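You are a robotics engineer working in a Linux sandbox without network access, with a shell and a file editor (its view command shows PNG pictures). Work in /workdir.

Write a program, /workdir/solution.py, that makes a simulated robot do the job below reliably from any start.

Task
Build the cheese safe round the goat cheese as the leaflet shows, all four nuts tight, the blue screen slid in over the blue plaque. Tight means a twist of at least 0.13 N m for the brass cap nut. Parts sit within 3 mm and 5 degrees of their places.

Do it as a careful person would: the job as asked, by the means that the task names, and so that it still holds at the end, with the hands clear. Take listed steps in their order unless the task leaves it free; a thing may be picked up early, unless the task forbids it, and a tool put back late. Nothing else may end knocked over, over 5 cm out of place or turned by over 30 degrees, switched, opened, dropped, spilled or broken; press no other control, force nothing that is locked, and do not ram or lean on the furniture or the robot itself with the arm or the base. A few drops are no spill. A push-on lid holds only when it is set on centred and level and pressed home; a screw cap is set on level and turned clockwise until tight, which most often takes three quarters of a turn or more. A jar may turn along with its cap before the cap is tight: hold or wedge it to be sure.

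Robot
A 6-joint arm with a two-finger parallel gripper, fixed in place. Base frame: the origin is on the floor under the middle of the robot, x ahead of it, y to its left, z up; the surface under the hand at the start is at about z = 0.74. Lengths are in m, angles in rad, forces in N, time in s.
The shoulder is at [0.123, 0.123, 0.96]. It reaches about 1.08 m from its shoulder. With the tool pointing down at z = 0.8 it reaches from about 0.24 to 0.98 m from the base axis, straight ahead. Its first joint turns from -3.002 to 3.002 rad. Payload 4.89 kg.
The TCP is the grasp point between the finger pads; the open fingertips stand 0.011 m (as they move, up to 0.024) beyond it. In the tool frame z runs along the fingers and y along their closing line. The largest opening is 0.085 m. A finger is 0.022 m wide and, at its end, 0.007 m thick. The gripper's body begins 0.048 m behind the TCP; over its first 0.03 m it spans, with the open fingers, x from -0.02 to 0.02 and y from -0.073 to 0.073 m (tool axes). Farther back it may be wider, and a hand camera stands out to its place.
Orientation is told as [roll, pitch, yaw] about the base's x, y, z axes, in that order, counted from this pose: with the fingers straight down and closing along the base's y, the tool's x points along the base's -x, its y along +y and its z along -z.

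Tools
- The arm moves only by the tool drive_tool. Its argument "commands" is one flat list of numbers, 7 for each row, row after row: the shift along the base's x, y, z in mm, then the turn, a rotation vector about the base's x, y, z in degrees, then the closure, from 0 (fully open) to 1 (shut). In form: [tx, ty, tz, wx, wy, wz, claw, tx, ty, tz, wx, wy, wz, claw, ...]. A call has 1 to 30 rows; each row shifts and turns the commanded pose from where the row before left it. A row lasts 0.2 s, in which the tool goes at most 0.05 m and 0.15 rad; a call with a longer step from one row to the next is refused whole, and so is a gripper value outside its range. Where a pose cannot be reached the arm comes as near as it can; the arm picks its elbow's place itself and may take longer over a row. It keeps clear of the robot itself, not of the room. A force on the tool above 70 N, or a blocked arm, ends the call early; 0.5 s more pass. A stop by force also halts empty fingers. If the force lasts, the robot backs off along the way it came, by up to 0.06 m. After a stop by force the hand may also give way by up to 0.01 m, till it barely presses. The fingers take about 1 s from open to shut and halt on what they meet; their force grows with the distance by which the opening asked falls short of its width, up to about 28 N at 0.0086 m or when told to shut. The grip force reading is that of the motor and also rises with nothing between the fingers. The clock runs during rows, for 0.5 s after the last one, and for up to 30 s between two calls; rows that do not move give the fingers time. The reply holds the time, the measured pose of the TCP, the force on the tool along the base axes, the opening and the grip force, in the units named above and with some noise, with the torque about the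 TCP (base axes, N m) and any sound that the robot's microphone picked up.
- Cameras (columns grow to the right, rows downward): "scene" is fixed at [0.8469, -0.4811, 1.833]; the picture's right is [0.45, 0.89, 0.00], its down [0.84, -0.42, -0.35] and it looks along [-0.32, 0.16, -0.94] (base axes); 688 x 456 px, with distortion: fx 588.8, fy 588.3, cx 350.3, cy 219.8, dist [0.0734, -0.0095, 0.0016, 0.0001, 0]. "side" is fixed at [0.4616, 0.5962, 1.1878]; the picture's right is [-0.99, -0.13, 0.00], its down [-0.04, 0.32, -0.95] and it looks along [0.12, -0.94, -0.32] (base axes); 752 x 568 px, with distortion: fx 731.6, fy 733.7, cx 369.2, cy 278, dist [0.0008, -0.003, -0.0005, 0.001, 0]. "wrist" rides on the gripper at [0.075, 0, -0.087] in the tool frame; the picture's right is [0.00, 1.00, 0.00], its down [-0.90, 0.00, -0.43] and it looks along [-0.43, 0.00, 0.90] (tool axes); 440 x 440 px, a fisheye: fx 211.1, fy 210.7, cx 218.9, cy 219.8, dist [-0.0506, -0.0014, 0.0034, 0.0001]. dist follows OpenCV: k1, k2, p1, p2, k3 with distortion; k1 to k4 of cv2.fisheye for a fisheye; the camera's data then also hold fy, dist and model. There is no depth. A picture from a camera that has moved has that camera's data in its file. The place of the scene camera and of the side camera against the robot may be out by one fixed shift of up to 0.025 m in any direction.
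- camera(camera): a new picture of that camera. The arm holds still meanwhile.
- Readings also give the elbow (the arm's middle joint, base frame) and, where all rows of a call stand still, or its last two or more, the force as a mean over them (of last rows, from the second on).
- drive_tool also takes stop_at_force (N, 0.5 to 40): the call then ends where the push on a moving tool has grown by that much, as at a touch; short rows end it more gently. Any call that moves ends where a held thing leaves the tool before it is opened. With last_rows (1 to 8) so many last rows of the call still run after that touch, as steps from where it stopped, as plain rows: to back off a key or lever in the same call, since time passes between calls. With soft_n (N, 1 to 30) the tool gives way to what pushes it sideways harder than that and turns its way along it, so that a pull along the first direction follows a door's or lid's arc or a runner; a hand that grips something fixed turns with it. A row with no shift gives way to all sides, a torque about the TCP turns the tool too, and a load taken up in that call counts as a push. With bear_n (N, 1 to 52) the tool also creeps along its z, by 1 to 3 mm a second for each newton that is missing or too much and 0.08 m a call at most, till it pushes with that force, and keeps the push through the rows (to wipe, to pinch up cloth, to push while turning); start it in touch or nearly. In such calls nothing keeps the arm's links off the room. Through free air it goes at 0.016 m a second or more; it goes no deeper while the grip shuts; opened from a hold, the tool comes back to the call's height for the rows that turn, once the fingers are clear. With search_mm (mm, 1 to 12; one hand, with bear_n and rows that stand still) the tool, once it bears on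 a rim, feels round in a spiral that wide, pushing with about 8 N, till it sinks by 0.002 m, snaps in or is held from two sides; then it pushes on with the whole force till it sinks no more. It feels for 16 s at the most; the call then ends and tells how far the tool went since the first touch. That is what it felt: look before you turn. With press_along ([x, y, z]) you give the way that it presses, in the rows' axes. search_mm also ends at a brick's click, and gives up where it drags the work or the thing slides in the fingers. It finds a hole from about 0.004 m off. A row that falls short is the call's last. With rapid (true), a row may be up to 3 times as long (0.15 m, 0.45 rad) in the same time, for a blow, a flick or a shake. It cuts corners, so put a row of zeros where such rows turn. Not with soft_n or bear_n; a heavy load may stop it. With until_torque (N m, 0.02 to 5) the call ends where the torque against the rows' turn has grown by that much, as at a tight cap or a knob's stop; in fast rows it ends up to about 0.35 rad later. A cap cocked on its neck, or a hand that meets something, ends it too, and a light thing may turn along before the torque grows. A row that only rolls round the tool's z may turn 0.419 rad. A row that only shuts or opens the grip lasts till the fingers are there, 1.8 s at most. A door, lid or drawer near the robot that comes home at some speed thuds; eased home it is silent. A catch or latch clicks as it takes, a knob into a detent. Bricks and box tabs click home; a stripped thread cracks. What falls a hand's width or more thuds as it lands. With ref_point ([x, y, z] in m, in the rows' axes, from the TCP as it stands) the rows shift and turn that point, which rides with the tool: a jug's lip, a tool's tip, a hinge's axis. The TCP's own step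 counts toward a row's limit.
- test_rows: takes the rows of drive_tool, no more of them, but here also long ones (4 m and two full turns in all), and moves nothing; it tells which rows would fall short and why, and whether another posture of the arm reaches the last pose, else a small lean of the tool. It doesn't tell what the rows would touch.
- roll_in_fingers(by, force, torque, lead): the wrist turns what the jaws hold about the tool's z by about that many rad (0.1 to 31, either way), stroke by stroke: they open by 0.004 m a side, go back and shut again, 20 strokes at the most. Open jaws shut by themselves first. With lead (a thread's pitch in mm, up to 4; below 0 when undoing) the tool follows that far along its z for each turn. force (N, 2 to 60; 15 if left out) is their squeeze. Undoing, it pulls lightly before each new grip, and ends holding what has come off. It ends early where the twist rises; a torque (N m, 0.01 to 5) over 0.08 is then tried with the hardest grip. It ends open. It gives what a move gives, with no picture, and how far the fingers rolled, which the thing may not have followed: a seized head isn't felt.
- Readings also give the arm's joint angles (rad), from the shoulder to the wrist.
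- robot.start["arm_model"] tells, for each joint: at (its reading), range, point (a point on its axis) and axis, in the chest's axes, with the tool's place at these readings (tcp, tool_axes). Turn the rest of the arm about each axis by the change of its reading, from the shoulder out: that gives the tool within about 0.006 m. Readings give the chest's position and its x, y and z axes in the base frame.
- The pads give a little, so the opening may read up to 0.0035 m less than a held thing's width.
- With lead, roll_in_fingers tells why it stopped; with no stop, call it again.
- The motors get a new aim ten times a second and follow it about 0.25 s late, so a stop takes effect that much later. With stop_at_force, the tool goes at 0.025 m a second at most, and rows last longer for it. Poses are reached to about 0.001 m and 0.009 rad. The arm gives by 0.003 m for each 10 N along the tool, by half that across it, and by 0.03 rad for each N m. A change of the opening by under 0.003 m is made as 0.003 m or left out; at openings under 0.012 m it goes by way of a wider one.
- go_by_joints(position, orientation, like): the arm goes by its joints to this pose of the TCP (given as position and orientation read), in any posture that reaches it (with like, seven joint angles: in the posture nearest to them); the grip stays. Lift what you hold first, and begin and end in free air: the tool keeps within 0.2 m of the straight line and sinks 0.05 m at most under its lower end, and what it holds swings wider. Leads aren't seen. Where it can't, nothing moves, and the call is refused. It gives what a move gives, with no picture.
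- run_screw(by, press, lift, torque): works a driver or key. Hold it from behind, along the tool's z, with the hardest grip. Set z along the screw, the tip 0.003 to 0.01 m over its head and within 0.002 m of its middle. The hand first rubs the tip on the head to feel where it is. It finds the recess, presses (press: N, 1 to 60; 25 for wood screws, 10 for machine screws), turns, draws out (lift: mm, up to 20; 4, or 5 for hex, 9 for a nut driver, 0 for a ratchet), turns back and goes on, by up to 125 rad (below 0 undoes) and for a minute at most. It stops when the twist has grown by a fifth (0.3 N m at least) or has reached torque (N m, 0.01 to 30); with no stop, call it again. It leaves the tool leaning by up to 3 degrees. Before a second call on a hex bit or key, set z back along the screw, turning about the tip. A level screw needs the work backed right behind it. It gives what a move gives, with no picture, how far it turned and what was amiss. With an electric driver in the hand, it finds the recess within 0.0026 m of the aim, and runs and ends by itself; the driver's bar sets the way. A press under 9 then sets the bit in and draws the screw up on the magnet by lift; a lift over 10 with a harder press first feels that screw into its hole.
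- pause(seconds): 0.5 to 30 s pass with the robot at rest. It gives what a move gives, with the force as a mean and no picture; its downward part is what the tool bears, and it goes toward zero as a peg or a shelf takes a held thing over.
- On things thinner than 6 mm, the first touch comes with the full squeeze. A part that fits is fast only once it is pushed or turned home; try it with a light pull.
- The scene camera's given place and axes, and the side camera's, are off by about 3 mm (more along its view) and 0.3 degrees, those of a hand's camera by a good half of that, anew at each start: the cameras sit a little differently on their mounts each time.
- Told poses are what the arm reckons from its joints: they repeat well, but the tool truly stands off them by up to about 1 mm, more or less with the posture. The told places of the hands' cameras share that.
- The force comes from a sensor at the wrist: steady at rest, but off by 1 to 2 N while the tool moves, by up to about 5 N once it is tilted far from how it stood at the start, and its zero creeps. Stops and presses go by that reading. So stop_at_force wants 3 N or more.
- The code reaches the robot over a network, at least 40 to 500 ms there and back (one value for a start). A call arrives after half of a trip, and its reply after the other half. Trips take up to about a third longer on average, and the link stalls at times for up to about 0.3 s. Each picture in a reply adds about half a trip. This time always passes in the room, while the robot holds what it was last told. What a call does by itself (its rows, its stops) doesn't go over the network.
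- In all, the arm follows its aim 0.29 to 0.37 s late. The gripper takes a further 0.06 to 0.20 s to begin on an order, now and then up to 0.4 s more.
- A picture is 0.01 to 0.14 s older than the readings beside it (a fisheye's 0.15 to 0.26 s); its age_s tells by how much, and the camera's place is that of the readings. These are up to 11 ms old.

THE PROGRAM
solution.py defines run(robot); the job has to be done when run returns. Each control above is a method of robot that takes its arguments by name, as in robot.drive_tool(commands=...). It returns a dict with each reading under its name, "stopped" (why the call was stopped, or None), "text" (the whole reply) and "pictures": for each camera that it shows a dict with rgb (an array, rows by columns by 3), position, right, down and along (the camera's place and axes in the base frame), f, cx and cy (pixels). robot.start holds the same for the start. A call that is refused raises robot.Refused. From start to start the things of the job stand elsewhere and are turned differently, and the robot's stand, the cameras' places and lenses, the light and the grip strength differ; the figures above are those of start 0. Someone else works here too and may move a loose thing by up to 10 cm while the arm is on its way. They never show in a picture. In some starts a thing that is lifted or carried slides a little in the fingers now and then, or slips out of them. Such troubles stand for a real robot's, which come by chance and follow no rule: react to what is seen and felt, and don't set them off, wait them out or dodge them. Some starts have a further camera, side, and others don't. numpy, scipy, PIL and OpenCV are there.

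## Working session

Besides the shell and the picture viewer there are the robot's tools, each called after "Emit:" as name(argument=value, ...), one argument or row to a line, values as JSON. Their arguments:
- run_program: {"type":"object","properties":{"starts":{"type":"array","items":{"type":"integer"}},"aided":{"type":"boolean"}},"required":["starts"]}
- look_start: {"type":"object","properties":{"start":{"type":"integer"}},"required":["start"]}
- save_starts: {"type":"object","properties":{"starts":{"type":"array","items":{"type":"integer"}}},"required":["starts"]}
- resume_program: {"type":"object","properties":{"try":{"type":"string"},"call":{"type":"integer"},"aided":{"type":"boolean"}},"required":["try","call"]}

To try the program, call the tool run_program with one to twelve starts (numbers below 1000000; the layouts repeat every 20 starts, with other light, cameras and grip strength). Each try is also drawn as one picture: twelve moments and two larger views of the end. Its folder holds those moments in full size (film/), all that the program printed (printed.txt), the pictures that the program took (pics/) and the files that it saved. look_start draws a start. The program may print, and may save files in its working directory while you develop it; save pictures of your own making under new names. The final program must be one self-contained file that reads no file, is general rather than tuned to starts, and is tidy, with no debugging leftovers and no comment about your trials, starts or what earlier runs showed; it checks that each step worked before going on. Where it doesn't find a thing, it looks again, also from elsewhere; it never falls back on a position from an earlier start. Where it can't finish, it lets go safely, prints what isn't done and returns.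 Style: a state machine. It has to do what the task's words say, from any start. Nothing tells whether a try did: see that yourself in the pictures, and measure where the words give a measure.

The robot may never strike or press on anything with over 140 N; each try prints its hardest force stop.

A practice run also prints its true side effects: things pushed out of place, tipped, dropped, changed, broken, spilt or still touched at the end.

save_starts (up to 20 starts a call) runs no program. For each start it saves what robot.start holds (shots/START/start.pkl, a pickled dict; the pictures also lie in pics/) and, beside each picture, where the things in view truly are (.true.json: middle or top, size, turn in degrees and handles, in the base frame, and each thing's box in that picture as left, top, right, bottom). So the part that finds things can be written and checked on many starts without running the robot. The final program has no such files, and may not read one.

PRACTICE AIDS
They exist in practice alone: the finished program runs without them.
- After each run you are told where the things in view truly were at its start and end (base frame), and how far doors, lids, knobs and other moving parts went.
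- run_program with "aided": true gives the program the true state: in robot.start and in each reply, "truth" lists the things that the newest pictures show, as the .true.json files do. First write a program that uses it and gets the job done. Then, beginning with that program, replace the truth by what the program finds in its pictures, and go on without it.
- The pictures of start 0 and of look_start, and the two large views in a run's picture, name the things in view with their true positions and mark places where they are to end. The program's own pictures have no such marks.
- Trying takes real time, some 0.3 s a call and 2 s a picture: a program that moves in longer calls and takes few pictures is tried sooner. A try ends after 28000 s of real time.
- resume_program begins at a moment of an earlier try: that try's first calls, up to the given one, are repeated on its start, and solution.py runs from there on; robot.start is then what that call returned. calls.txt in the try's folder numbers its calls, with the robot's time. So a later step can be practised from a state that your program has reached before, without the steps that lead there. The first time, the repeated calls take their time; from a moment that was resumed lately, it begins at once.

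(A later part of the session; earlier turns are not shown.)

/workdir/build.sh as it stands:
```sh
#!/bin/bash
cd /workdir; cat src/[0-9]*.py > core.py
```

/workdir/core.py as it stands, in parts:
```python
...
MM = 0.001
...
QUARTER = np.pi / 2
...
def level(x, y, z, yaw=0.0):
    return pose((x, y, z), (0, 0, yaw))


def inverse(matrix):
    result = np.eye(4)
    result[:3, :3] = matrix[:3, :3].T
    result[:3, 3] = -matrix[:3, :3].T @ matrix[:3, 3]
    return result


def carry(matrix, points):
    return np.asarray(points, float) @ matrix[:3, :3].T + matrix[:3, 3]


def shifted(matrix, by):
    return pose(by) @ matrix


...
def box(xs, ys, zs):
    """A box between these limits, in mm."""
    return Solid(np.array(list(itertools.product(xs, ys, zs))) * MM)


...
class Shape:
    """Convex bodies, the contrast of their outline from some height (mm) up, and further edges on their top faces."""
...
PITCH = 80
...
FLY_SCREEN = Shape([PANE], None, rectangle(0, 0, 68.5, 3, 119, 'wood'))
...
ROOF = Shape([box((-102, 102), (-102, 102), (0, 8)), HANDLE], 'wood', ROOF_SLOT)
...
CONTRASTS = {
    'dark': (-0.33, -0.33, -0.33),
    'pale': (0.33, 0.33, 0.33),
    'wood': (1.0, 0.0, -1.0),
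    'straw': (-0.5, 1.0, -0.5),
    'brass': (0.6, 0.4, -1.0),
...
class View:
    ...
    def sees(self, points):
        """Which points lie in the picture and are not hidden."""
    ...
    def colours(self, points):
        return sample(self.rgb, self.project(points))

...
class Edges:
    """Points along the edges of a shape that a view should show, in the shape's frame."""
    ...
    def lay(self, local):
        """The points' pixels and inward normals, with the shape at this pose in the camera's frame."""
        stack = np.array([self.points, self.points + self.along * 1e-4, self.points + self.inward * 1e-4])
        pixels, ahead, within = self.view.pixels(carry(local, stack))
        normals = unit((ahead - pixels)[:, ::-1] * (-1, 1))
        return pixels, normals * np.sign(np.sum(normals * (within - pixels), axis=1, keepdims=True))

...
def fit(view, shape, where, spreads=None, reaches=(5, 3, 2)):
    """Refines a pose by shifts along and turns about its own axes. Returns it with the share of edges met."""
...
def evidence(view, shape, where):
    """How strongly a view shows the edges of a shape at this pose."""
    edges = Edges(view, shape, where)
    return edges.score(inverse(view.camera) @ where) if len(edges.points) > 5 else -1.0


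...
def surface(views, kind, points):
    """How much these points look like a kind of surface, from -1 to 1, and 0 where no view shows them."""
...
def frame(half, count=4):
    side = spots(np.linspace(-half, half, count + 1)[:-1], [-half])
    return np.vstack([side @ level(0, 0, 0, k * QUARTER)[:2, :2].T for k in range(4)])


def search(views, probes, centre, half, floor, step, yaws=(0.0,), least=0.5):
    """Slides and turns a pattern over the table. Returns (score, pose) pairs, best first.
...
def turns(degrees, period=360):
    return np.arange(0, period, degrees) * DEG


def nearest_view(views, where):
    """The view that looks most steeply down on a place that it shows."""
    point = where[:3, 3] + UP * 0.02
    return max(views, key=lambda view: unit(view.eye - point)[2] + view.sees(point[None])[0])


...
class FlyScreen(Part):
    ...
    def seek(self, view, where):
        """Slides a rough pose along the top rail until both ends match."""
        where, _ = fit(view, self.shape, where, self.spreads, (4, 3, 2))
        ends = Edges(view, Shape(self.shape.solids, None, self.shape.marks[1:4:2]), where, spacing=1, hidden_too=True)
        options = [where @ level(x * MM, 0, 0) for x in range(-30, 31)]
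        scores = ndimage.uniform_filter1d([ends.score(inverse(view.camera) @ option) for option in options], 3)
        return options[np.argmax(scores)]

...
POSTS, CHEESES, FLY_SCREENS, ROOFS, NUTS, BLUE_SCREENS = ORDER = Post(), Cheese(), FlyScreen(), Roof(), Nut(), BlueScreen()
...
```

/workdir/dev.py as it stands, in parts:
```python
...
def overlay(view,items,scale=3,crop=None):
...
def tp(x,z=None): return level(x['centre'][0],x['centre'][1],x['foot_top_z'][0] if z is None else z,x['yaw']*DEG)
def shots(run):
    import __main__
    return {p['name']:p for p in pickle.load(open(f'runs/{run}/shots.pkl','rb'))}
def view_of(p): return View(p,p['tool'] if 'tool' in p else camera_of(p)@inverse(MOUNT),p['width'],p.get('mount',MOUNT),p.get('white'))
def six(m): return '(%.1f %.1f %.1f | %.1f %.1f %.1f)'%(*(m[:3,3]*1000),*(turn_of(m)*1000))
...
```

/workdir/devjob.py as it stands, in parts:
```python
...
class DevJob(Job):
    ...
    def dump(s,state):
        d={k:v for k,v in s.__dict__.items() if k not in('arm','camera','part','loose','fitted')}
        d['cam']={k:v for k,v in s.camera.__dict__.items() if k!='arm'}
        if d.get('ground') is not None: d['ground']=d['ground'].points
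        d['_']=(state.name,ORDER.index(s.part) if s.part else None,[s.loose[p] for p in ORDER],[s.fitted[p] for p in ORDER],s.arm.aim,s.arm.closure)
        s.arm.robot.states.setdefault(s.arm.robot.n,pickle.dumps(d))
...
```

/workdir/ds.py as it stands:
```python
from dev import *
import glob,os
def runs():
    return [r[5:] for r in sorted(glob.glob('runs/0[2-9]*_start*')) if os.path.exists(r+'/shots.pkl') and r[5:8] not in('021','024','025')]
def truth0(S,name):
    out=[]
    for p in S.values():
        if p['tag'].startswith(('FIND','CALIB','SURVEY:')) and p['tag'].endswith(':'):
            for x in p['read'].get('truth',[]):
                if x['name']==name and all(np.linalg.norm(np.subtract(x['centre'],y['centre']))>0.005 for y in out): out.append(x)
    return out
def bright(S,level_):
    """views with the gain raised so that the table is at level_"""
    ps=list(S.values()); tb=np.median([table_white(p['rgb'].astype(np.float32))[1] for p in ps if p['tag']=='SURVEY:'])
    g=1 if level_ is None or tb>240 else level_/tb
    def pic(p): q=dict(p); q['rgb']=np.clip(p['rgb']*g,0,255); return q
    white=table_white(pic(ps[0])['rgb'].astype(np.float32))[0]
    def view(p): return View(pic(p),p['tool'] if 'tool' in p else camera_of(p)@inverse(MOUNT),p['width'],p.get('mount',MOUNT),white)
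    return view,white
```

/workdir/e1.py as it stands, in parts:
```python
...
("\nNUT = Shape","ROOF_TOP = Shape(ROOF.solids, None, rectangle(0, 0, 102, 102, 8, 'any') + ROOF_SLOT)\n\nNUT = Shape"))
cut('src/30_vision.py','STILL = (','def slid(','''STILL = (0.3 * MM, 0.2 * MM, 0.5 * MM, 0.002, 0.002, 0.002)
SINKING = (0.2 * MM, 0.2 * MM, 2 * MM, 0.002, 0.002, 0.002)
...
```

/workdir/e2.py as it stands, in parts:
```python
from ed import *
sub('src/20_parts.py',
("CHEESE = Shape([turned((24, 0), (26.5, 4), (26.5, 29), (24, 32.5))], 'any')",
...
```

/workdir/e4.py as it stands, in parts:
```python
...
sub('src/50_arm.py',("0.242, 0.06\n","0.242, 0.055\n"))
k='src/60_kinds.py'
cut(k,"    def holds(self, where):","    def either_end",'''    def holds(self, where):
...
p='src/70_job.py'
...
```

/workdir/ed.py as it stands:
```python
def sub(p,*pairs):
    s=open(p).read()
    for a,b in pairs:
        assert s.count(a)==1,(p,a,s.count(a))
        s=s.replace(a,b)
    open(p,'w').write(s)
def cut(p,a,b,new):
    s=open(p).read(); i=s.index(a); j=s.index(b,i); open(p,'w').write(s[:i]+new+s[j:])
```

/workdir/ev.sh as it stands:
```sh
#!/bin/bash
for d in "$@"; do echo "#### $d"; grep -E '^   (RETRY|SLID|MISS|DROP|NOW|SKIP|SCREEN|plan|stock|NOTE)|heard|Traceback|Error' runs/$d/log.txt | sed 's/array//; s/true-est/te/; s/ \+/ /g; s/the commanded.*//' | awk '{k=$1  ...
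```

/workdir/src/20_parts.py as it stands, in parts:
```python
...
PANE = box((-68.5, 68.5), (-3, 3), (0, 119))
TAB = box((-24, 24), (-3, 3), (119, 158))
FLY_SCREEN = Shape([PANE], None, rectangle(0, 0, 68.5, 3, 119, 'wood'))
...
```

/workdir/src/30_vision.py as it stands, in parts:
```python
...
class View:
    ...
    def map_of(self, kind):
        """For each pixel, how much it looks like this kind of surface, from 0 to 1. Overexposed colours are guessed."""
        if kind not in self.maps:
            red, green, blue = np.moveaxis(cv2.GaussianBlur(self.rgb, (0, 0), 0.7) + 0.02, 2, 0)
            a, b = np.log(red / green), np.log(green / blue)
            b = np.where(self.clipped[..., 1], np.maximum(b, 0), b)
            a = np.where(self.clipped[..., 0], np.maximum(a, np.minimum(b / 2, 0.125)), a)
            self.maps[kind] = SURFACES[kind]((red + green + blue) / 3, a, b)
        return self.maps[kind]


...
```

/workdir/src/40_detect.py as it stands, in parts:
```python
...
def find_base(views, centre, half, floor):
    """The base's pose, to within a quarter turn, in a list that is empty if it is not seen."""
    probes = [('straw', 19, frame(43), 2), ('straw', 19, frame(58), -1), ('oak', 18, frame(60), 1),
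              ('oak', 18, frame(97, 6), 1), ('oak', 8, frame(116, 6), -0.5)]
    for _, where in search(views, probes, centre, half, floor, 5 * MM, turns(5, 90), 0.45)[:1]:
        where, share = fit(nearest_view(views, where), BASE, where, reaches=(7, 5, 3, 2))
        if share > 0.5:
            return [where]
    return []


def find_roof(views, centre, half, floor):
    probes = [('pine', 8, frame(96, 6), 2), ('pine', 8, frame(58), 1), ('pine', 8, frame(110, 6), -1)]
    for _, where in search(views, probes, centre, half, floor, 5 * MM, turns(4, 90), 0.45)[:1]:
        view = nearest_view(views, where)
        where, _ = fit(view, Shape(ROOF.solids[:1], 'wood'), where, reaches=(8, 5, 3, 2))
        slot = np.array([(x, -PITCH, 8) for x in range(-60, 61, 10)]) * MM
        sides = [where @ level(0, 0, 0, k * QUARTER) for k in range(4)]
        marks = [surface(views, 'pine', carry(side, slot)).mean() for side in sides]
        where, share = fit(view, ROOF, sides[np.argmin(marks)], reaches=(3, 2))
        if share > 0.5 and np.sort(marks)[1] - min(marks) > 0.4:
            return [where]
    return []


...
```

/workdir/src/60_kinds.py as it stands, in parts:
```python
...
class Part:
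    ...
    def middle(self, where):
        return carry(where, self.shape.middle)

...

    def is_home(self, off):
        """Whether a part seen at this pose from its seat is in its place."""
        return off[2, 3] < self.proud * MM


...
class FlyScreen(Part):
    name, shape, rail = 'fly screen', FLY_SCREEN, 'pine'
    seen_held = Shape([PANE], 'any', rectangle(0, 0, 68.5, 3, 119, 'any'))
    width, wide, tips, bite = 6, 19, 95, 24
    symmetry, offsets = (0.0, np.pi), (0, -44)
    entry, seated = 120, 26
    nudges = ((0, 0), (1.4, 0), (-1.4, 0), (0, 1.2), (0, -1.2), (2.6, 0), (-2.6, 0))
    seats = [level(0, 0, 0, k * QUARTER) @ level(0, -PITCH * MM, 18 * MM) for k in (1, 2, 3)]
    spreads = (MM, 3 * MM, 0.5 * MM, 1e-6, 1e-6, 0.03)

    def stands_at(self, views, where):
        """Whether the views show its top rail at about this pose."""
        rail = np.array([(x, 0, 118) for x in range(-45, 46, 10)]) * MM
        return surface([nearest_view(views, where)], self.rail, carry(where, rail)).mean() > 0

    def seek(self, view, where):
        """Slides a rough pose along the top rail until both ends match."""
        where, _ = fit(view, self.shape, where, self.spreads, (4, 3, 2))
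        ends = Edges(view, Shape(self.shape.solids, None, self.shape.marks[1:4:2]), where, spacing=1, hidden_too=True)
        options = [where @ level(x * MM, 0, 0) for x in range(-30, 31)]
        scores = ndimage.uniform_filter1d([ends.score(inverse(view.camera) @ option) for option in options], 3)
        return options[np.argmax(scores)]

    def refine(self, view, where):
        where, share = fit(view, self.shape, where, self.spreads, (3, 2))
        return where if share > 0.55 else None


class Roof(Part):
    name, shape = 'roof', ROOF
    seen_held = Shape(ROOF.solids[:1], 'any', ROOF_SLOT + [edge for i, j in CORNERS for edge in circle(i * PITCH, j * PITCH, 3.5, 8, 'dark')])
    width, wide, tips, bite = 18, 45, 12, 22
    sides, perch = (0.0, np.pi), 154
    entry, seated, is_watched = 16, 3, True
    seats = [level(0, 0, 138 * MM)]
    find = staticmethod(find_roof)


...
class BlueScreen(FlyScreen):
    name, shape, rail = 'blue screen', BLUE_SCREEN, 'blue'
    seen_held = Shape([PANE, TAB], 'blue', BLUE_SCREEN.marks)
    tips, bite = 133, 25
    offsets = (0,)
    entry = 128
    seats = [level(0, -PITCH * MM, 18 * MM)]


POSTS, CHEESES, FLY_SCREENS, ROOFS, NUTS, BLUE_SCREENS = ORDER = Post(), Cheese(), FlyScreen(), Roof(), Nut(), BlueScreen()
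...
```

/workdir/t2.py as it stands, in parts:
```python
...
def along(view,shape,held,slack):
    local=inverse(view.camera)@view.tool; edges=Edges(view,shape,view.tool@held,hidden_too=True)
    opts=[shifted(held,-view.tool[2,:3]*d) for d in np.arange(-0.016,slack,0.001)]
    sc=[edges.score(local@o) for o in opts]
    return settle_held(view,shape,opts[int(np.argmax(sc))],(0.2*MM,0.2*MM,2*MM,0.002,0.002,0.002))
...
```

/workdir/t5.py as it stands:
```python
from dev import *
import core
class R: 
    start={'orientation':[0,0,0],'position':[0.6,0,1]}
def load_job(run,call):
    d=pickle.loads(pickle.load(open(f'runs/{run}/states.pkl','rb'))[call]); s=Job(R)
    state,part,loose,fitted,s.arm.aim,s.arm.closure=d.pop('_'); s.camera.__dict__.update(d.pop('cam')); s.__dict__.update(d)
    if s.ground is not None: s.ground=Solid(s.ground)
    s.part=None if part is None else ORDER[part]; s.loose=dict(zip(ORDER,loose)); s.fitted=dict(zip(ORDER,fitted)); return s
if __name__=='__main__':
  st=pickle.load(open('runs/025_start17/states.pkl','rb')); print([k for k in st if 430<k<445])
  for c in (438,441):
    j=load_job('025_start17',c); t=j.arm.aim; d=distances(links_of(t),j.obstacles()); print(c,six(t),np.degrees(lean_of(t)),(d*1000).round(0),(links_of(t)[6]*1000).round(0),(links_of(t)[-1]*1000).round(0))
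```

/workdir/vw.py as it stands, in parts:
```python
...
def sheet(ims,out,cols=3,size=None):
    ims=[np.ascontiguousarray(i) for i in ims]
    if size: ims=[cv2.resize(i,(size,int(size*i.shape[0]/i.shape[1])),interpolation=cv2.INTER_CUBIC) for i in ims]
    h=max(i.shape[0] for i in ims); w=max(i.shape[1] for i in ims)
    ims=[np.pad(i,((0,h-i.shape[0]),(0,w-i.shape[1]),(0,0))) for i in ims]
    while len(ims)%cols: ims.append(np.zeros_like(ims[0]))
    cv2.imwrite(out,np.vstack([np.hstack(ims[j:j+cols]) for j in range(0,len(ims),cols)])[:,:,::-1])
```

View /workdir/v/a.png

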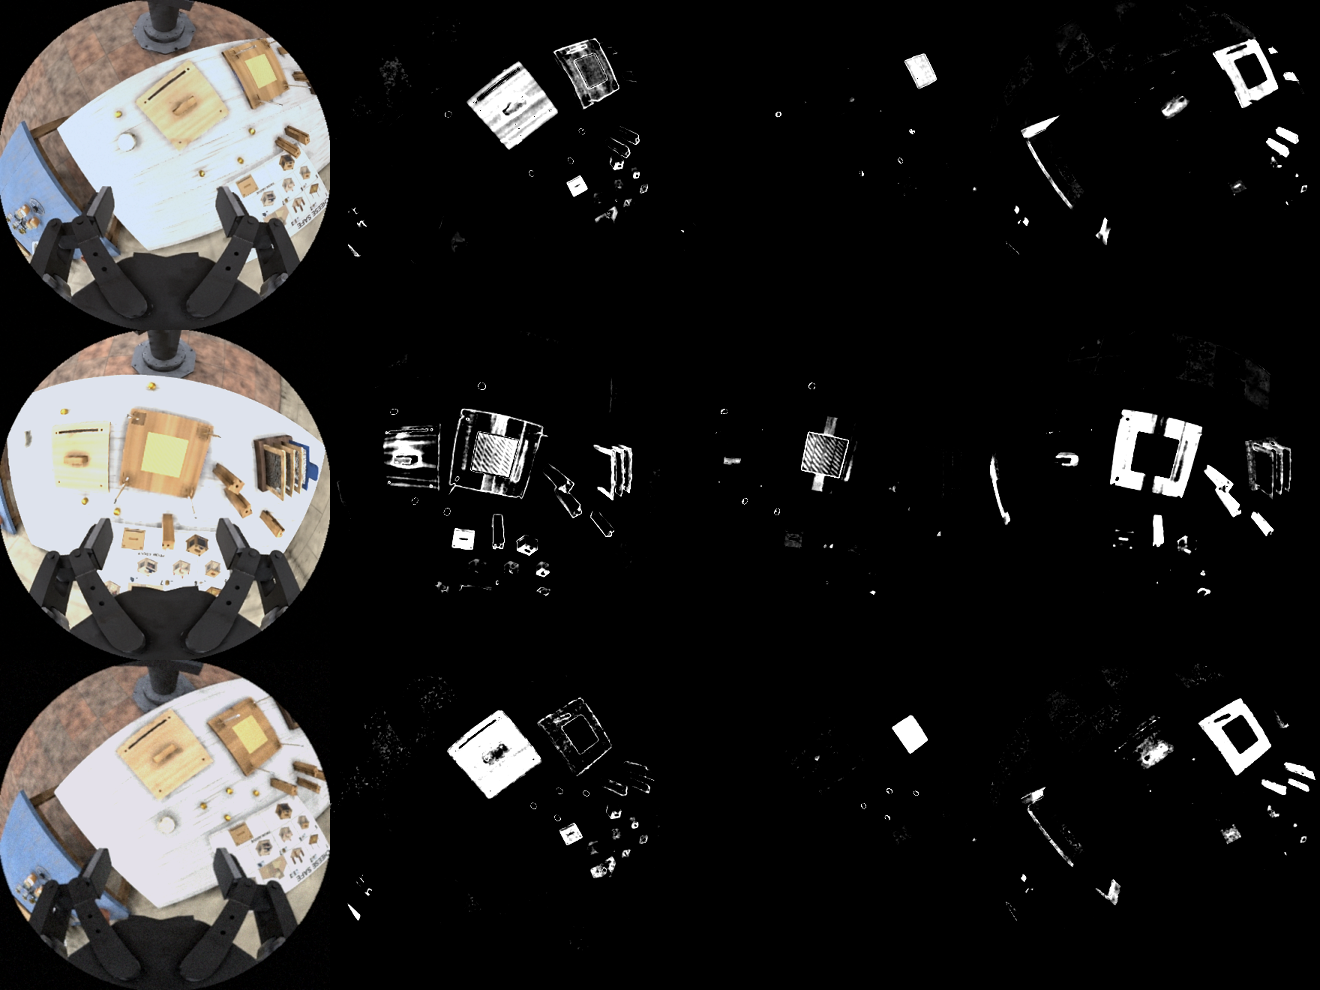

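```bash
cd /workdir && cat > t16.py <<'E'
from ds import *
ims=[]
for run,lv in (('027_start102',None),('022_start17',280),('022_start13',280),('027_start100',280)):
    S=shots(run); view,w=bright(S,lv); sv=[p for p in S.values() if p['tag']=='SURVEY:'][:3]; views=[view(p) for p in sv]; c=sv[0]['base'][:3,3]; floor=sv[0]['floor']
    T=tp(truth0(S,'slotted roof board')[0])
    probes = [('pine', 8, frame(96, 6), 2), ('pine', 8, frame(58), 1), ('pine', 8, frame(110, 6), -1)]
    for sc, where in search(views, probes, c, 0.65, floor, 5 * MM, turns(4, 90), 0.2)[:1]:
        v = nearest_view(views, where); print(run,sc,six(inverse(T)@where))
        where, sh = fit(v, Shape(ROOF.solids[:1], 'wood'), where, reaches=(8, 5, 3, 2))
        slot = np.array([(x, -PITCH, 8) for x in range(-60, 61, 10)]) * MM
        sides = [where @ level(0, 0, 0, k * QUARTER) for k in range(4)]
        marks = [surface(views, 'pine', carry(side, slot)).mean() for side in sides]
        where, share = fit(v, ROOF, sides[np.argmin(marks)], reaches=(3, 2)); print('  ',sh,np.array(marks),share,six(inverse(T)@where), np.array([surface([v], 'light', carry(side, slot)).mean() for side in sides]))
        ims.append(overlay(v,[(ROOF,where)],4,10))
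sheet(ims,'v/a.png',4,330)
E
python3 t16.py
```

```text
027_start102 0.40041572 (1.2 -5.0 -1.1 | 0.0 0.0 3141.6)
   0.7253521126760564 [ 0.7   0.51 -0.98  0.62] 0.8402061855670103 (0.2 -0.6 -1.1 | 0.0 0.0 -9.0) [ 0.76  0.77 -0.27  0.77]
022_start17 0.44912302 (-3.1 -3.2 -0.9 | 0.0 0.0 3141.6)
   0.8611111111111112 [ 0.63  0.28 -0.6   0.52] 0.8622448979591837 (-1.4 -1.3 -0.9 | -0.0 0.0 -7.0) [ 0.77  0.78 -0.23  0.77]
022_start13 0.30872458 (2.1 0.2 0.7 | -0.0 -0.0 -3124.1)
   0.6736111111111112 [ 0.28  0.1  -0.69  0.36] 0.7777777777777778 (3.5 -0.4 0.7 | -0.0 -0.0 -13.1) [ 0.75  0.81 -0.25  0.81]
027_start100 0.4368716 (-1.1 -2.8 -1.4 | -0.0 -0.0 -3141.6)
   0.5928571428571429 [ 0.74  0.58 -0.21  0.46] 0.625 (1.1 -0.3 -1.4 | 0.0 0.0 -8.0) [ 0.78  0.8  -0.07  0.77]
```

```bash
cd /workdir && python3 - <<'E'
from ed import *
sub('src/30_vision.py',("np.maximum(b, 0), b)","np.maximum(1.25 * b, 0), b)"))
sub('src/40_detect.py',("turns(5, 90), 0.45)[:1]","turns(5, 90), 0.25)[:1]"),("turns(4, 90), 0.45)[:1]","turns(4, 90), 0.25)[:1]"))
E
./build.sh; sed -n '/call 217/,/call 240/p' runs/027_start16/log.txt | cut -c1-150 | head -40; cat > t17.py <<'E'
from t5 import *
ims=[]
for run in ('027_start16','027_start18','027_start19','027_start100'):
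    S=shots(run); L=[p for p in S.values() if p['tag'].startswith('SQUARE')]
    for p in L[:1]:
        v=view_of(p); w=p['where']; X=min([x for x in p['read']['truth'] if x['name']=='fly screen'],key=lambda x:np.linalg.norm(x['centre']-carry(w,FLY_SCREEN.middle)))
        s=FLY_SCREENS.seek(v,w); print(run,p['name'],'true in where',(carry(inverse(w),X['centre'])-FLY_SCREEN.middle)*1000,X['tilt'],'seek',six(inverse(w)@s))
        ims.append(overlay(v,[(FLY_SCREEN,s)],3)[60:900,330:990])
sheet(ims,'v/a.png',4,330)
E
python3 t17.py
```

```text
== GRASP:fly screen call 217 t 514
  #218 drive 3 z 861.4 F [0.0, -0.14, 0.37] w 6.0 38.5 
== LIFT:fly screen call 219 t 516
  #220 drive 7 z 896.4 F [-1.0, -0.2, -1.5] w 6.0 37.6 
   SCREEN OFF #221 [ 0.77 -0.01 -2.55] 0
   RETRY fly screen LIFT -> PARK #221 it has to be gripped anew
== PARK:fly screen call 221 t 519
  #222 drive 7 z 933.5 F [-0.4, 1.0, -0.3] w 6.0 38.2 
  #223 drive 30 4 z 891.2 F [-1.6, 0.3, -0.3] w 6.0 38.6 
  #224 drive 8 4 z 888.4 F [-0.7, -0.3, -0.8] w 6.0 38.5 stopped in row 5: touch
  #225 drive 3 z 888.4 F [-0.84, -0.33, -0.09] w 14.8 0.2 
== SQUARE_UP:fly screen call 225 t 532
  #226 drive 10 z 888.4 F [-0.3, 0.6, -0.2] w 14.8 0.0 
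  #228 drive 6 z 888.9 F [-0.5, 0.9, -0.2] w 14.8 0.0 
== GRASP:fly screen call 228 t 537
  #229 drive 3 z 888.9 F [-0.53, 1.02, -0.24] w 6.0 38.2 
== LIFT:fly screen call 230 t 539
  #231 drive 7 z 923.4 F [-1.0, 0.3, -1.4] w 6.0 38.6 
   SCREEN OFF #232 [-11.51  -0.73  -1.95] 0
== ALIGN:fly screen call 232 t 541
  #233 drive 30 z 1070.8 F [-0.3, 0.1, -0.6] w 6.0 38.2 
  #234 drive 14 z 1070.7 F [-1.1, 0.5, -1.1] w 6.0 38.4 
   SCREEN OFF #235 [-10.42  -0.4    0.76] 2
   track #235 0.95 [-0.64 -0.03  0.  ] true-est [-0.37 -0.  ]
  #236 drive 2 z 1070.5 F [-0.7, 0.3, -1.1] w 6.0 37.6 
  #237 drive 24 3.5 z 1001.7 F [-0.7, 0.4, -1.7] w 6.0 38.6 
   SCREEN OFF #238 [-10.03   0.36   0.68] 1
   track #238 0.95 [0.31 0.07 0.  ] true-est [-0.19  0.26]
  #239 drive 2 z 1000.6 F [1.4, 1.6, 1.8] w 6.0 38.4 
== SLIDE_IN:fly screen call 239 t 561
  #240 drive 23 3.5 z 1000.3 F [-0.6, 0.8, -0.3] w 6.0 37.9 stopped in row 4: touch
   lower fly screen 125.3
  #241 drive 2 z 1002.9 F [0.3, 0.8, -1.0] w 6.0 38.1 
   SCREEN OFF #242 [-9.83 -0.12  1.01] 2
   track #242 0.95 [-0.3 -0.1  0. ] true-est [-0.34 -0.02]
  #243 drive 25 3.5 z 1000.3 F [0.0, 0.6, -0.4] w 6.0 37.9 stopped in row 6: touch
   lower fly screen 125.3
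  #244 drive 2 z 1002.9 F [0.2, 1.1, -1.2] w 6.0 38.4 
   SCREEN OFF #245 [-9.73 -0.36  0.99] 2
   track #245 0.95 [0.3  0.17 0.  ] true-est [-0.24  0.31]
027_start16 227 true in where [0.28 2.9  2.81] 3 seek (-10.9 1.5 0.0 | -0.0 0.0 -14.3)
027_start18 203 true in where [-0.09  2.49  1.11] 2 seek (-8.1 -0.5 -0.0 | 0.0 -0.0 0.1)
027_start19 244 true in where [0.62 2.36 0.97] 3 seek (-7.0 -1.4 0.0 | 0.0 0.0 17.2)
027_start100 266 true in where [0.68 3.24 1.91] 2 seek (-9.0 -1.3 0.0 | 0.0 -0.0 -0.1)
```

View /workdir/v/a.png

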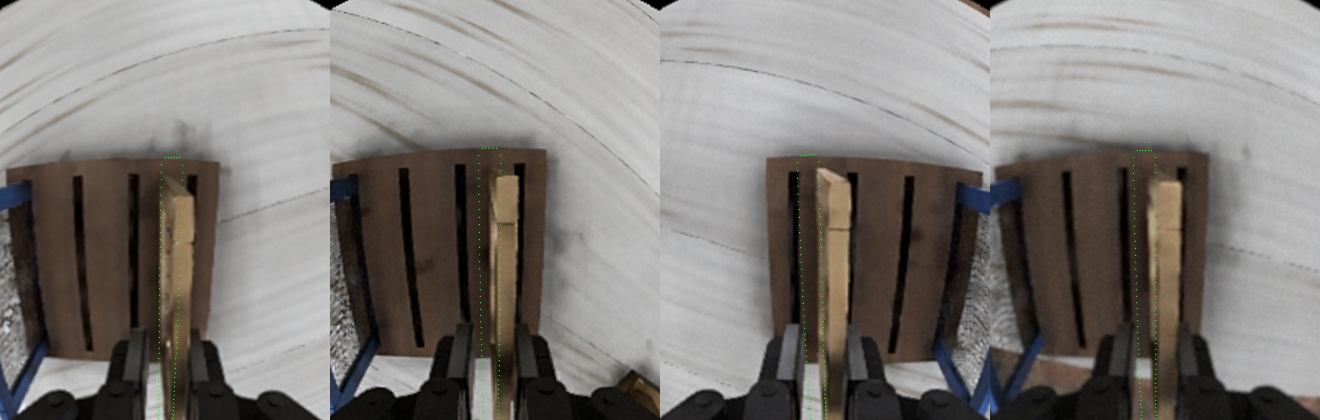

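```bash
cd /workdir && python3 - <<'E'
from ed import *
sub('src/60_kinds.py',("""    def is_home(self, off):
        \"\"\"Whether a part seen""","""    def gripped_at(self, view, where):
        \"\"\"Its pose once the fingers have closed on it.\"\"\"
        return where

    def is_home(self, off):
        \"\"\"Whether a part seen"""),
("""        where, share = fit(view, self.shape, where, self.spreads, (3, 2))
        return where if share > 0.55 else None
""","""        where, share = fit(view, self.shape, where, self.spreads, (3, 2))
        return where if share > 0.55 else None

    def gripped_at(self, view, where):
        \"\"\"The end of its top rail under the camera shows where along it the fingers are.\"\"\"
        side, shifts = np.sign(carry(inverse(where), view.eye)[0]), np.arange(-30, 30, 0.25)
        rail = carry(where, np.array([[(side * (68.5 + shift), y, 119) for y in (-1.5, 0, 1.5)] for shift in shifts]) * MM)
        profile = (view.colours(rail) @ CONTRASTS[self.shape.marks[0][2]]).mean(axis=1)
        steps = -ndimage.gaussian_filter1d(profile, 3, order=1) + -ndimage.gaussian_filter1d(profile, 12, order=1) * 3
        return where @ level(side * shifts[np.argmax(steps)] * MM, 0, 0) if steps.max() > 0.015 and view.sees(rail).all() else where
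"""))
E
./build.sh; cat > t17.py <<'E'
from ds import *
ims=[]; E=[]
for run in runs():
    S=shots(run); out=run[4:].ljust(9)
    for p in [p for p in S.values() if p['tag'] in('GRASP:fly screen','GRASP:blue screen')][:7]:
        part=FLY_SCREENS if 'fly' in p['tag'] else BLUE_SCREENS; name='fly screen' if 'fly' in p['tag'] else 'blue sliding screen'
        v=view_of(p); w=p['where']; C=[x for x in p['read']['truth'] if x['name']==name]
        if not C: continue
        X=min(C,key=lambda x:np.linalg.norm(x['centre']-part.middle(w)))
        s=part.gripped_at(v,w); d=(inverse(w)@s)[0,3]*1000; t=(carry(inverse(w),X['centre']))[0]*1000
        side=np.sign(carry(inverse(w), v.eye)[0]); 
        out+=' | %s%s %5.1f %5.1f'%(name[0],'c' if abs((inverse(w)@v.tool)[0,3])<0.02 else 'o',t*side,d*side); E.append((t*side,d*side))
    print(out)
E=np.array(E); ok=np.abs(E[:,0])<3; print(E[ok].mean(0),E[ok].std(0),np.std(E[ok,0]-E[ok,1]))
E
python3 t17.py
```

```text
start10   | fc  -0.1  -0.2 | fc   0.1   1.0 | fo  -0.7  27.0 | fo  -0.6  -0.0
start11   | fc  -0.9  -0.2 | fc   0.2   0.5 | fo  -0.7  -0.0 | fo  -0.7  -0.0
start4    | fc  -0.9   9.8 | fc  -0.4   9.5 | fc  -0.3   0.8 | fc  -0.4   0.2 | fo  -1.0  15.5 | fo  -1.0  -0.0
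start5    | fc  -0.8  -0.0 | fc  -0.7  -0.2 | fc   0.1   9.3 | fc   0.1   0.2 | fo  -0.7  14.0 | fo  -0.5  -0.0
start6    | fc   1.0   0.5 | fc   0.6   8.2 | fc   0.0  -0.2 | fc   0.2   8.0 | fo   0.9  -0.0 | fo   0.2  -0.0 | bc  -0.4  -0.5
start7    | fc  -0.1   9.0 | fc   0.5   1.3 | fc   0.4   0.8 | fc  -0.0   0.8 | fo  -0.1  -1.0 | fo  -0.3  -0.0
start8    | fc   0.9  -0.0 | fc   0.8   0.3 | fo  -0.8  -0.5 | fo  -0.5  -0.0 | bc   0.6  -0.0 | bc   0.8  -0.0
start9    | fc  -0.2  -0.2 | fc   0.0   9.5 | fc   0.6  -0.0 | fc   0.8   1.0 | fo   0.1  -0.0 | fo   0.2  -0.0
start12   | fc   0.1   8.0
start13   | fc   1.1   8.0
start14   | fc  -0.3   8.7
start15   | fc  -0.3   8.2
start16   | fc  -0.6  10.0
start17   | fc  -0.7   9.5
start18   | fc   0.5   1.0
start19   | fc   0.7   8.3
start21   | fc   0.3   9.0
start23   | fc   0.7   9.7
start17   | fc  -0.7   9.5 | fc  -0.7   9.0 | fo  -0.4  -0.0
start17   | fc  -0.5   9.5 | fc  -0.1   9.7 | fo  -0.1  -0.0 | fc   0.2  10.2 | bc  -0.8   3.0
start1    | fc   0.1   9.0 | fc   0.2  -0.0 | fo   0.6  -0.0 | fc  -9.8   5.5 | fc -17.5   6.0 | fc  -1.1  15.8 | bc   0.2   0.3
start100  | fc  -0.3   0.8 | fc   0.3   0.2 | fc  -0.7   0.5 | fo   0.1  -0.0 | fc  -8.8   4.8 | fc  -5.7   8.0 | fc   0.2   9.5
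start101  | fc   0.1   9.5 | fc  -0.1   9.0 | fo  -0.3  -0.0 | fc  -0.6   9.0 | bc  -0.2   0.3
start102  | fc  -0.3   9.0 | fc  -0.5   8.8 | fo  -0.5  -0.0 | fc   1.6   2.2
start103  | fc  -0.1   9.7 | fc   0.2  10.2 | fo  -0.2  -0.0 | fc  -0.0  -0.2 | bc  -0.3  -0.0
start104  | fc  -0.0   8.5 | fc  -0.3   8.5 | fo   0.1  -0.0 | fc  -0.2  11.0 | bc  -0.6   0.3
start105  | fc  -0.1   9.0 | fc  -0.1  -0.0 | fo  -1.3  -0.0 | fc  -0.8   7.3 | bc  -0.7  -0.5
start16   | fc  -0.2   9.8 | fc  -0.8  -0.8 | fo   0.7  -0.0 | fc -11.7 -11.0 | fc -21.2   6.0 | fc -31.3   5.5 | fc -23.5  11.2
start18   | fc  -0.3   2.3 | fc   0.0   1.3 | fo  -0.0  -0.0 | fc  -8.6  -7.7 | fc  -0.5  -0.0 | bc   0.3   0.8
start19   | fc   0.4   8.2 | fc  -0.2   0.5 | fo   0.4  -0.0 | fc  -7.1   3.0 | fc -15.2   4.3 | fc  -9.6   9.5 | fc  -1.6  10.5
start3    | fc  -0.1   8.5 | fc  -0.0   8.0 | fo   0.1  -0.0 | fc  -0.1   7.5 | bc  -0.4  -0.5
start4    | fc  -0.7   9.5 | fc  -0.7   9.2 | fo  -0.1  -0.0 | fc  -0.3  10.0 | bc  -0.0   3.2
[-0.12  4.12] [0.53 5.1 ] 5.2281007751114155
```

```bash
cd /workdir && W=150 ./ev.sh 027_start100 027_start1 027_start4 027_start105 027_start3| grep -E "####|DROP|NOW|RETRY" | grep -v "as it seemed\|gripped anew\|left the tool"
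```

```text
#### 027_start100
 DROP fly screen from [784.96 -53.39 166.27] origin [785.25 -53.11] base [ 535.01 -333.28] t 5.5
 NOW [([0.785, -0.051, 0.805], 2), ([0.806, -0.021, 0.805], 0)]
 RETRY fly screen SLIDE_IN -> PARK #317 it does not go in
 RETRY fly screen SLIDE_IN -> PARK #360 it does not go in
 DROP fly screen from [778.39 -69.08 65.42] origin [778.21 -69.04] base [ 534.18 -338.52] t 2.6
 NOW [([0.778, -0.07, 0.832], 0)]
 DROP nut from [ 446.97 -480.35 194.47] origin [ 179. -540.13] base [ 535.31 -337.91] t 7.9
 NOW [([0.433, -0.446, 0.749], 90)]
#### 027_start1
 RETRY post ALIGN -> PARK #54 it has slid in the fingers
 DROP post from [ 349.68 -555.88 60.12] origin [ 527.35 -426.99] base [ 348.28 -442.31] t 25.4
 NOW [([0.349, -0.556, 0.816], 0)]
 DROP cheese from [ 101.05 -804.45 34.75] origin [ 100.81 -804.37] base [ 348.11 -441.95] t 2.3
 NOW [([0.099, -0.799, 0.756], 0)]
 DROP cheese from [ 347.64 -442.26 205.2 ] origin [ 99.18 -799.65] base [ 347.66 -442.31] t 7.3
 NOW [([0.346, -0.453, 0.774], 0)]
 RETRY cheese VERIFY -> LOCATE #209 it is not home
 RETRY fly screen ALIGN -> PARK #295 it has slid in the fingers
 RETRY fly screen ALIGN -> PARK #309 it has slid in the fingers
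 RETRY roof APPROACH -> LOCATE #341 it has moved
 RETRY roof ALIGN -> PARK #353 it has slid in the fingers
#### 027_start4
 DROP roof from [ 200.17 -517.19 188.2 ] origin [ 200.41 -517.38] base [ 426.41 -359.18] t 5.3
 NOW [([0.2, -0.519, 0.758], 0)]
 DROP roof from [ 214.76 -512.75 193.86] origin [ 200.02 -517.76] base [ 426.89 -358.81] t 5.9
 NOW [([0.201, -0.517, 0.758], 0)]
 DROP roof from [ 200.69 -516.19 170.45] origin [ 201.01 -516.01] base [ 426.68 -359.28] t 5.3
 NOW [([0.199, -0.518, 0.758], 0)]
 RETRY roof APPROACH -> LOCATE #313 it has moved
#### 027_start105
 DROP roof from [ 351.25 -583.46 96.29] origin [ 350.84 -583.77] base [ 496.2 -384.67] t 4.7
 NOW [([0.351, -0.584, 0.758], 0)]
 DROP nut from [ 556.7 -604.67 119.51] origin [ 556.72 -604.48] base [ 496.79 -383.8 ] t 4.0
 NOW [([0.577, -0.623, 0.749], 90)]
#### 027_start3
 DROP post from [668.88 -46.12 196.49] origin [673.28 -44.55] base [480.65 -2.82] t 5.3
 NOW [([0.674, -0.044, 0.802], 0)]
 DROP nut from [ 614.01 -362.83 128.73] origin [ 613.77 -363.23] base [480.65 -3. ] t 4.1
 NOW [([0.663, -0.329, 0.749], 90)]
 DROP nut from [ 573.36 -110.69 195.69] origin [ 671.45 -517.32] base [480.91 -2.68] t 7.3
 NOW [([0.604, -0.159, 0.751], 0)]
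 RETRY nut LOCATE -> SURVEY #422 it is not where it was
 DROP nut from [ 603.62 -157.97 183.63] origin [ 604.15 -158.8 ] base [480.93 -2.63] t 4.6
 NOW [([0.628, -0.04, 0.749], 90)]
```

```bash
cd /workdir && cat > t18.py <<'E'
from ds import *
rows=[]
for run in runs()[18:]:
    S=shots(run)
    for p in [p for p in S.values() if p['tag'] in('GRASP:fly screen','GRASP:blue screen')][:7]:
        part=FLY_SCREENS if 'fly' in p['tag'] else BLUE_SCREENS; name='fly screen' if 'fly' in p['tag'] else 'blue sliding screen'
        v=view_of(p); w=p['where']; C=[x for x in p['read']['truth'] if x['name']==name]
        if not C or abs((inverse(w)@v.tool)[0,3])>0.02: continue
        X=min(C,key=lambda x:np.linalg.norm(x['centre']-part.middle(w))); t=(carry(inverse(w),X['centre']))[0]*1000
        side=np.sign(carry(inverse(w), v.eye)[0])
        pts=carry(w,np.array([[(side*(68.5+s),y,119) for s in np.arange(-45,30,0.25)] for y in np.arange(-5,5.1,0.5)])*MM)
        im=np.clip(v.colours(pts)*260,0,255).astype(np.uint8); k=int((t*side+45)*4); im[:3,k-1:k+1]=(0,255,0); rows.append(im)
n=(len(rows)+3)//4; rows+=[rows[0]*0]*(4*n-len(rows))
im=np.hstack([np.pad(np.vstack([np.pad(r,((0,3),(0,0),(0,0))) for r in rows[k*n:(k+1)*n]]),((0,0),(0,8),(0,0))) for k in range(4)])
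cv2.imwrite('v/a.png',cv2.resize(im[...,::-1],None,fx=1,fy=1.6))
E
python3 t18.py
```

```text
(no output)
```

View /workdir/v/a.png

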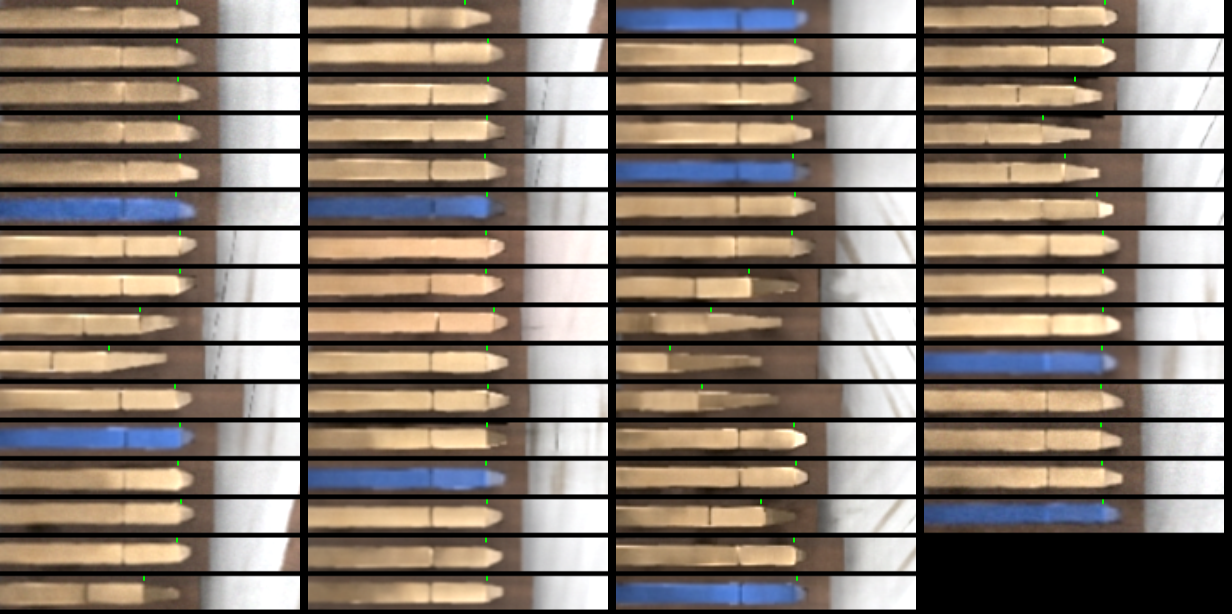

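```bash
cd /workdir && python3 - <<'E'
from ed import *
cut('src/60_kinds.py',"""        \"\"\"The end of its top rail under""","""

class Roof""","""        \"\"\"Its stile under the camera shows where along it the fingers are.\"\"\"
        stile = where @ level(0, 0, 0, np.pi * (carry(inverse(where), view.eye)[0] < 0))
        if carry(inverse(stile), view.eye)[0] > 0.1:
            return where
        shifts = np.arange(-30, 30, 0.5) * MM
        scores = [evidence(view, self.stile, stile @ level(shift, 0, 0)) for shift in shifts]
        return shifted(where, stile[:3, 0] * shifts[np.argmax(ndimage.gaussian_filter1d(scores, 1))])
""")
sub('src/60_kinds.py',("""    width, wide, tips, bite = 6, 19, 95, 24
""","""    stile = Shape([STILE], 'pale')
    width, wide, tips, bite = 6, 19, 95, 24
"""),("""    tips, bite = 133, 25
""","""    stile = Shape([STILE], 'blue')
    tips, bite = 133, 25
"""))
sub('src/20_parts.py',("TAB = box","STILE = box((54.5, 68.5), (-3, 3), (0, 119))\nTAB = box"))
E
./build.sh; sed -i 's/for run in runs():/for run in runs()[8:]:/' t17.py; python3 t17.py
```

```text
start12   | fc   0.1  -1.0
start13   | fc   1.1   0.5
start14   | fc  -0.3  -0.5
start15   | fc  -0.3  -0.5
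start16   | fc  -0.6  -1.0
start17   | fc  -0.7  -1.5
start18   | fc   0.5   1.0
start19   | fc   0.7   1.0
start21   | fc   0.3   0.5
start23   | fc   0.7  -0.0
start17   | fc  -0.7  -0.5 | fc  -0.7  -0.0 | fo  -0.4  -0.0
start17   | fc  -0.5  -1.5 | fc  -0.1  -1.5 | fo  -0.1  -0.0 | fc   0.2  -1.0 | bc  -0.8   0.5
start1    | fc   0.1   0.5 | fc   0.2  -0.5 | fo   0.6  -0.0 | fc  -9.8 -10.0 | fc -17.5 -17.5 | fc  -1.1  -0.5 | bc   0.2  -6.0
start100  | fc  -0.3   0.5 | fc   0.3  -0.0 | fc  -0.7  -0.0 | fo   0.1  -0.0 | fc  -8.8  -9.0 | fc  -5.7  -5.5 | fc   0.2   0.5
start101  | fc   0.1  -0.0 | fc  -0.1  -0.0 | fo  -0.3  -0.0 | fc  -0.6  -0.0 | bc  -0.2  -6.5
start102  | fc  -0.3  -0.5 | fc  -0.5  -0.0 | fo  -0.5  -0.0 | fc   1.6   2.0
start103  | fc  -0.1  -0.0 | fc   0.2   0.5 | fo  -0.2  -0.0 | fc  -0.0  -0.0 | bc  -0.3  -9.5
start104  | fc  -0.0  -0.0 | fc  -0.3  -1.0 | fo   0.1  -0.0 | fc  -0.2  -0.0 | bc  -0.6   0.5
start105  | fc  -0.1   0.5 | fc  -0.1  -0.0 | fo  -1.3  -0.0 | fc  -0.8  -0.0 | bc  -0.7  -7.5
start16   | fc  -0.2  -0.0 | fc  -0.8  -5.5 | fo   0.7  -0.0 | fc -11.7 -11.0 | fc -21.2 -22.0 | fc -31.3 -30.0 | fc -23.5 -25.0
start18   | fc  -0.3  -0.0 | fc   0.0   0.5 | fo  -0.0  -0.0 | fc  -8.6  -7.5 | fc  -0.5  -1.0 | bc   0.3  -6.0
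start19   | fc   0.4   0.5 | fc  -0.2   0.5 | fo   0.4  -0.0 | fc  -7.1  -7.0 | fc -15.2 -16.0 | fc  -9.6  -9.5 | fc  -1.6  -1.0
start3    | fc  -0.1   0.5 | fc  -0.0   0.5 | fo   0.1  -0.0 | fc  -0.1   1.0 | bc  -0.4 -30.0
start4    | fc  -0.7  -0.0 | fc  -0.7  -0.0 | fo  -0.1  -0.0 | fc  -0.3   0.5 | bc  -0.0  -1.0
[-0.15 -0.99] [0.5  3.93] 3.892208712278256
```

```bash
cd /workdir && cat > t19.py <<'E'
from ds import *
D=[]
for run in runs():
    S=shots(run)
    for p in [p for p in S.values() if p['tag'] in('GRASP:fly screen','GRASP:blue screen')][:7]:
        part=FLY_SCREENS if 'fly' in p['tag'] else BLUE_SCREENS; name='fly screen' if 'fly' in p['tag'] else 'blue sliding screen'
        v=view_of(p); w=p['where']; C=[x for x in p['read']['truth'] if x['name']==name]
        if not C or abs((inverse(w)@v.tool)[0,3])>0.02: continue
        X=min(C,key=lambda x:np.linalg.norm(x['centre']-part.middle(w)))
        st=w@level(0,0,0,np.pi*(carry(inverse(w),v.eye)[0]<0)); D.append((part,v,st,carry(inverse(st),X['centre'])[0]*1000))
sh=np.arange(-32,20,0.5)
def prof(part,v,st):
    out=[]
    for s in sh:
        w=st@level(s*MM,0,0); e=Edges(v,part.stile,w,spacing=1.0); px,n=e.lay(inverse(v.camera)@w)
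        if len(px)<6: out.append((0,0,0)); continue
        ev=np.clip(e.steps(px,n,np.array([-0.5,0,0.5])).max(1)/0.12,-0.3,1)
        end=(np.abs(e.along[:,1])>0.9)&(e.points[:,0]>0.06); inner=(np.abs(e.along[:,1])>0.9)&~end
        out.append((ev[~end&~inner].mean(),ev[end].mean() if end.any() else 0,ev[inner].mean() if inner.any() else 0))
    return np.array(out)
P=[prof(*d[:3]) for d in D]; pickle.dump((P,[(d[0].name,d[3]) for d in D]),open('v/prof.pkl','wb'))
for wts in ((1,0,0),(1,0.2,0),(1,0.4,0),(1,0.4,0.2),(1,0.7,0.2),(1,1,0)):
  for prior in (0,0.004):
    E=np.array([sh[np.argmax(ndimage.gaussian_filter1d(p@wts,1)-prior*np.abs(sh))]-d[3] for p,d in zip(P,D)]); B=np.array([d[0] is BLUE_SCREENS for d in D])
    print(wts,prior,'fly bad',E[~B][np.abs(E[~B])>2].round(0),'blue bad',E[B][np.abs(E[B])>2].round(0),'bias %.1f %.1f'%(np.median(E[~B]),np.median(E[B])),len(E),B.sum())
E
python3 t19.py
```

```text
(1, 0, 0) 0 fly bad [-3. -3. -4. -2. -2. -2. -2. -7. -2. -3. -5. -3. -2. -3. -3. -2.] blue bad [-32.  -4.  -5.  -4.  -4.  -8.  -7.  -3. -30.] bias -0.9 -4.2 101 12
(1, 0, 0) 0.004 fly bad [-2. -2. -3.] blue bad [-2. -4. -4. -5.] bias -0.2 -1.3 101 12
(1, 0.2, 0) 0 fly bad [-8. -2. -3. -2.] blue bad [-4. -4. -5. -5. -5. -8. -7. -7.] bias -0.3 -4.4 101 12
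(1, 0.2, 0) 0.004 fly bad [-7. -3. -2.] blue bad [-2. -5. -5. -5. -6. -7.] bias -0.2 -1.4 101 12
(1, 0.4, 0) 0 fly bad [-6. -8. -5. -8. -7. -6. -2.] blue bad [-4. -4. -5. -5. -6. -8. -7. -7.] bias -0.3 -4.7 101 12
(1, 0.4, 0) 0.004 fly bad [-8. -5. -7. -3. -2.] blue bad [-2. -5. -5. -5. -7. -6. -7.] bias -0.2 -3.4 101 12
(1, 0.4, 0.2) 0 fly bad [-8. -5.] blue bad [-3. -5. -5. -6. -8. -6. -7.] bias 0.2 -4.1 101 12
(1, 0.4, 0.2) 0.004 fly bad [-4.] blue bad [-3. -5. -5. -6. -6. -7.] bias 0.2 -2.1 101 12
(1, 0.7, 0.2) 0 fly bad [ -8.  -5.  -8. -15. -10. -10.  -6.  -2.] blue bad [-3. -5. -5. -6. -8. -6. -7.] bias 0.1 -4.1 101 12
(1, 0.7, 0.2) 0.004 fly bad [ -8.  -5. -14.  -6.  -6.  -2.] blue bad [-3. -5. -5. -6. -6. -7.] bias 0.1 -2.1 101 12
(1, 1, 0) 0 fly bad [ -7.  -6.  -8.  -5.  -8. -15. -10.  -6. -10. -11.  -7. -16.  -2.] blue bad [-4. -4. -5. -5. -6. -8. -7. -7.] bias -0.3 -4.7 101 12
(1, 1, 0) 0.004 fly bad [ -7.  -8.  -5.  -7. -14. -10.  -6. -10. -11.  -7. -16.  -2.] blue bad [-3. -5. -5. -6. -8. -6. -7.] bias -0.2 -3.9 101 12
```

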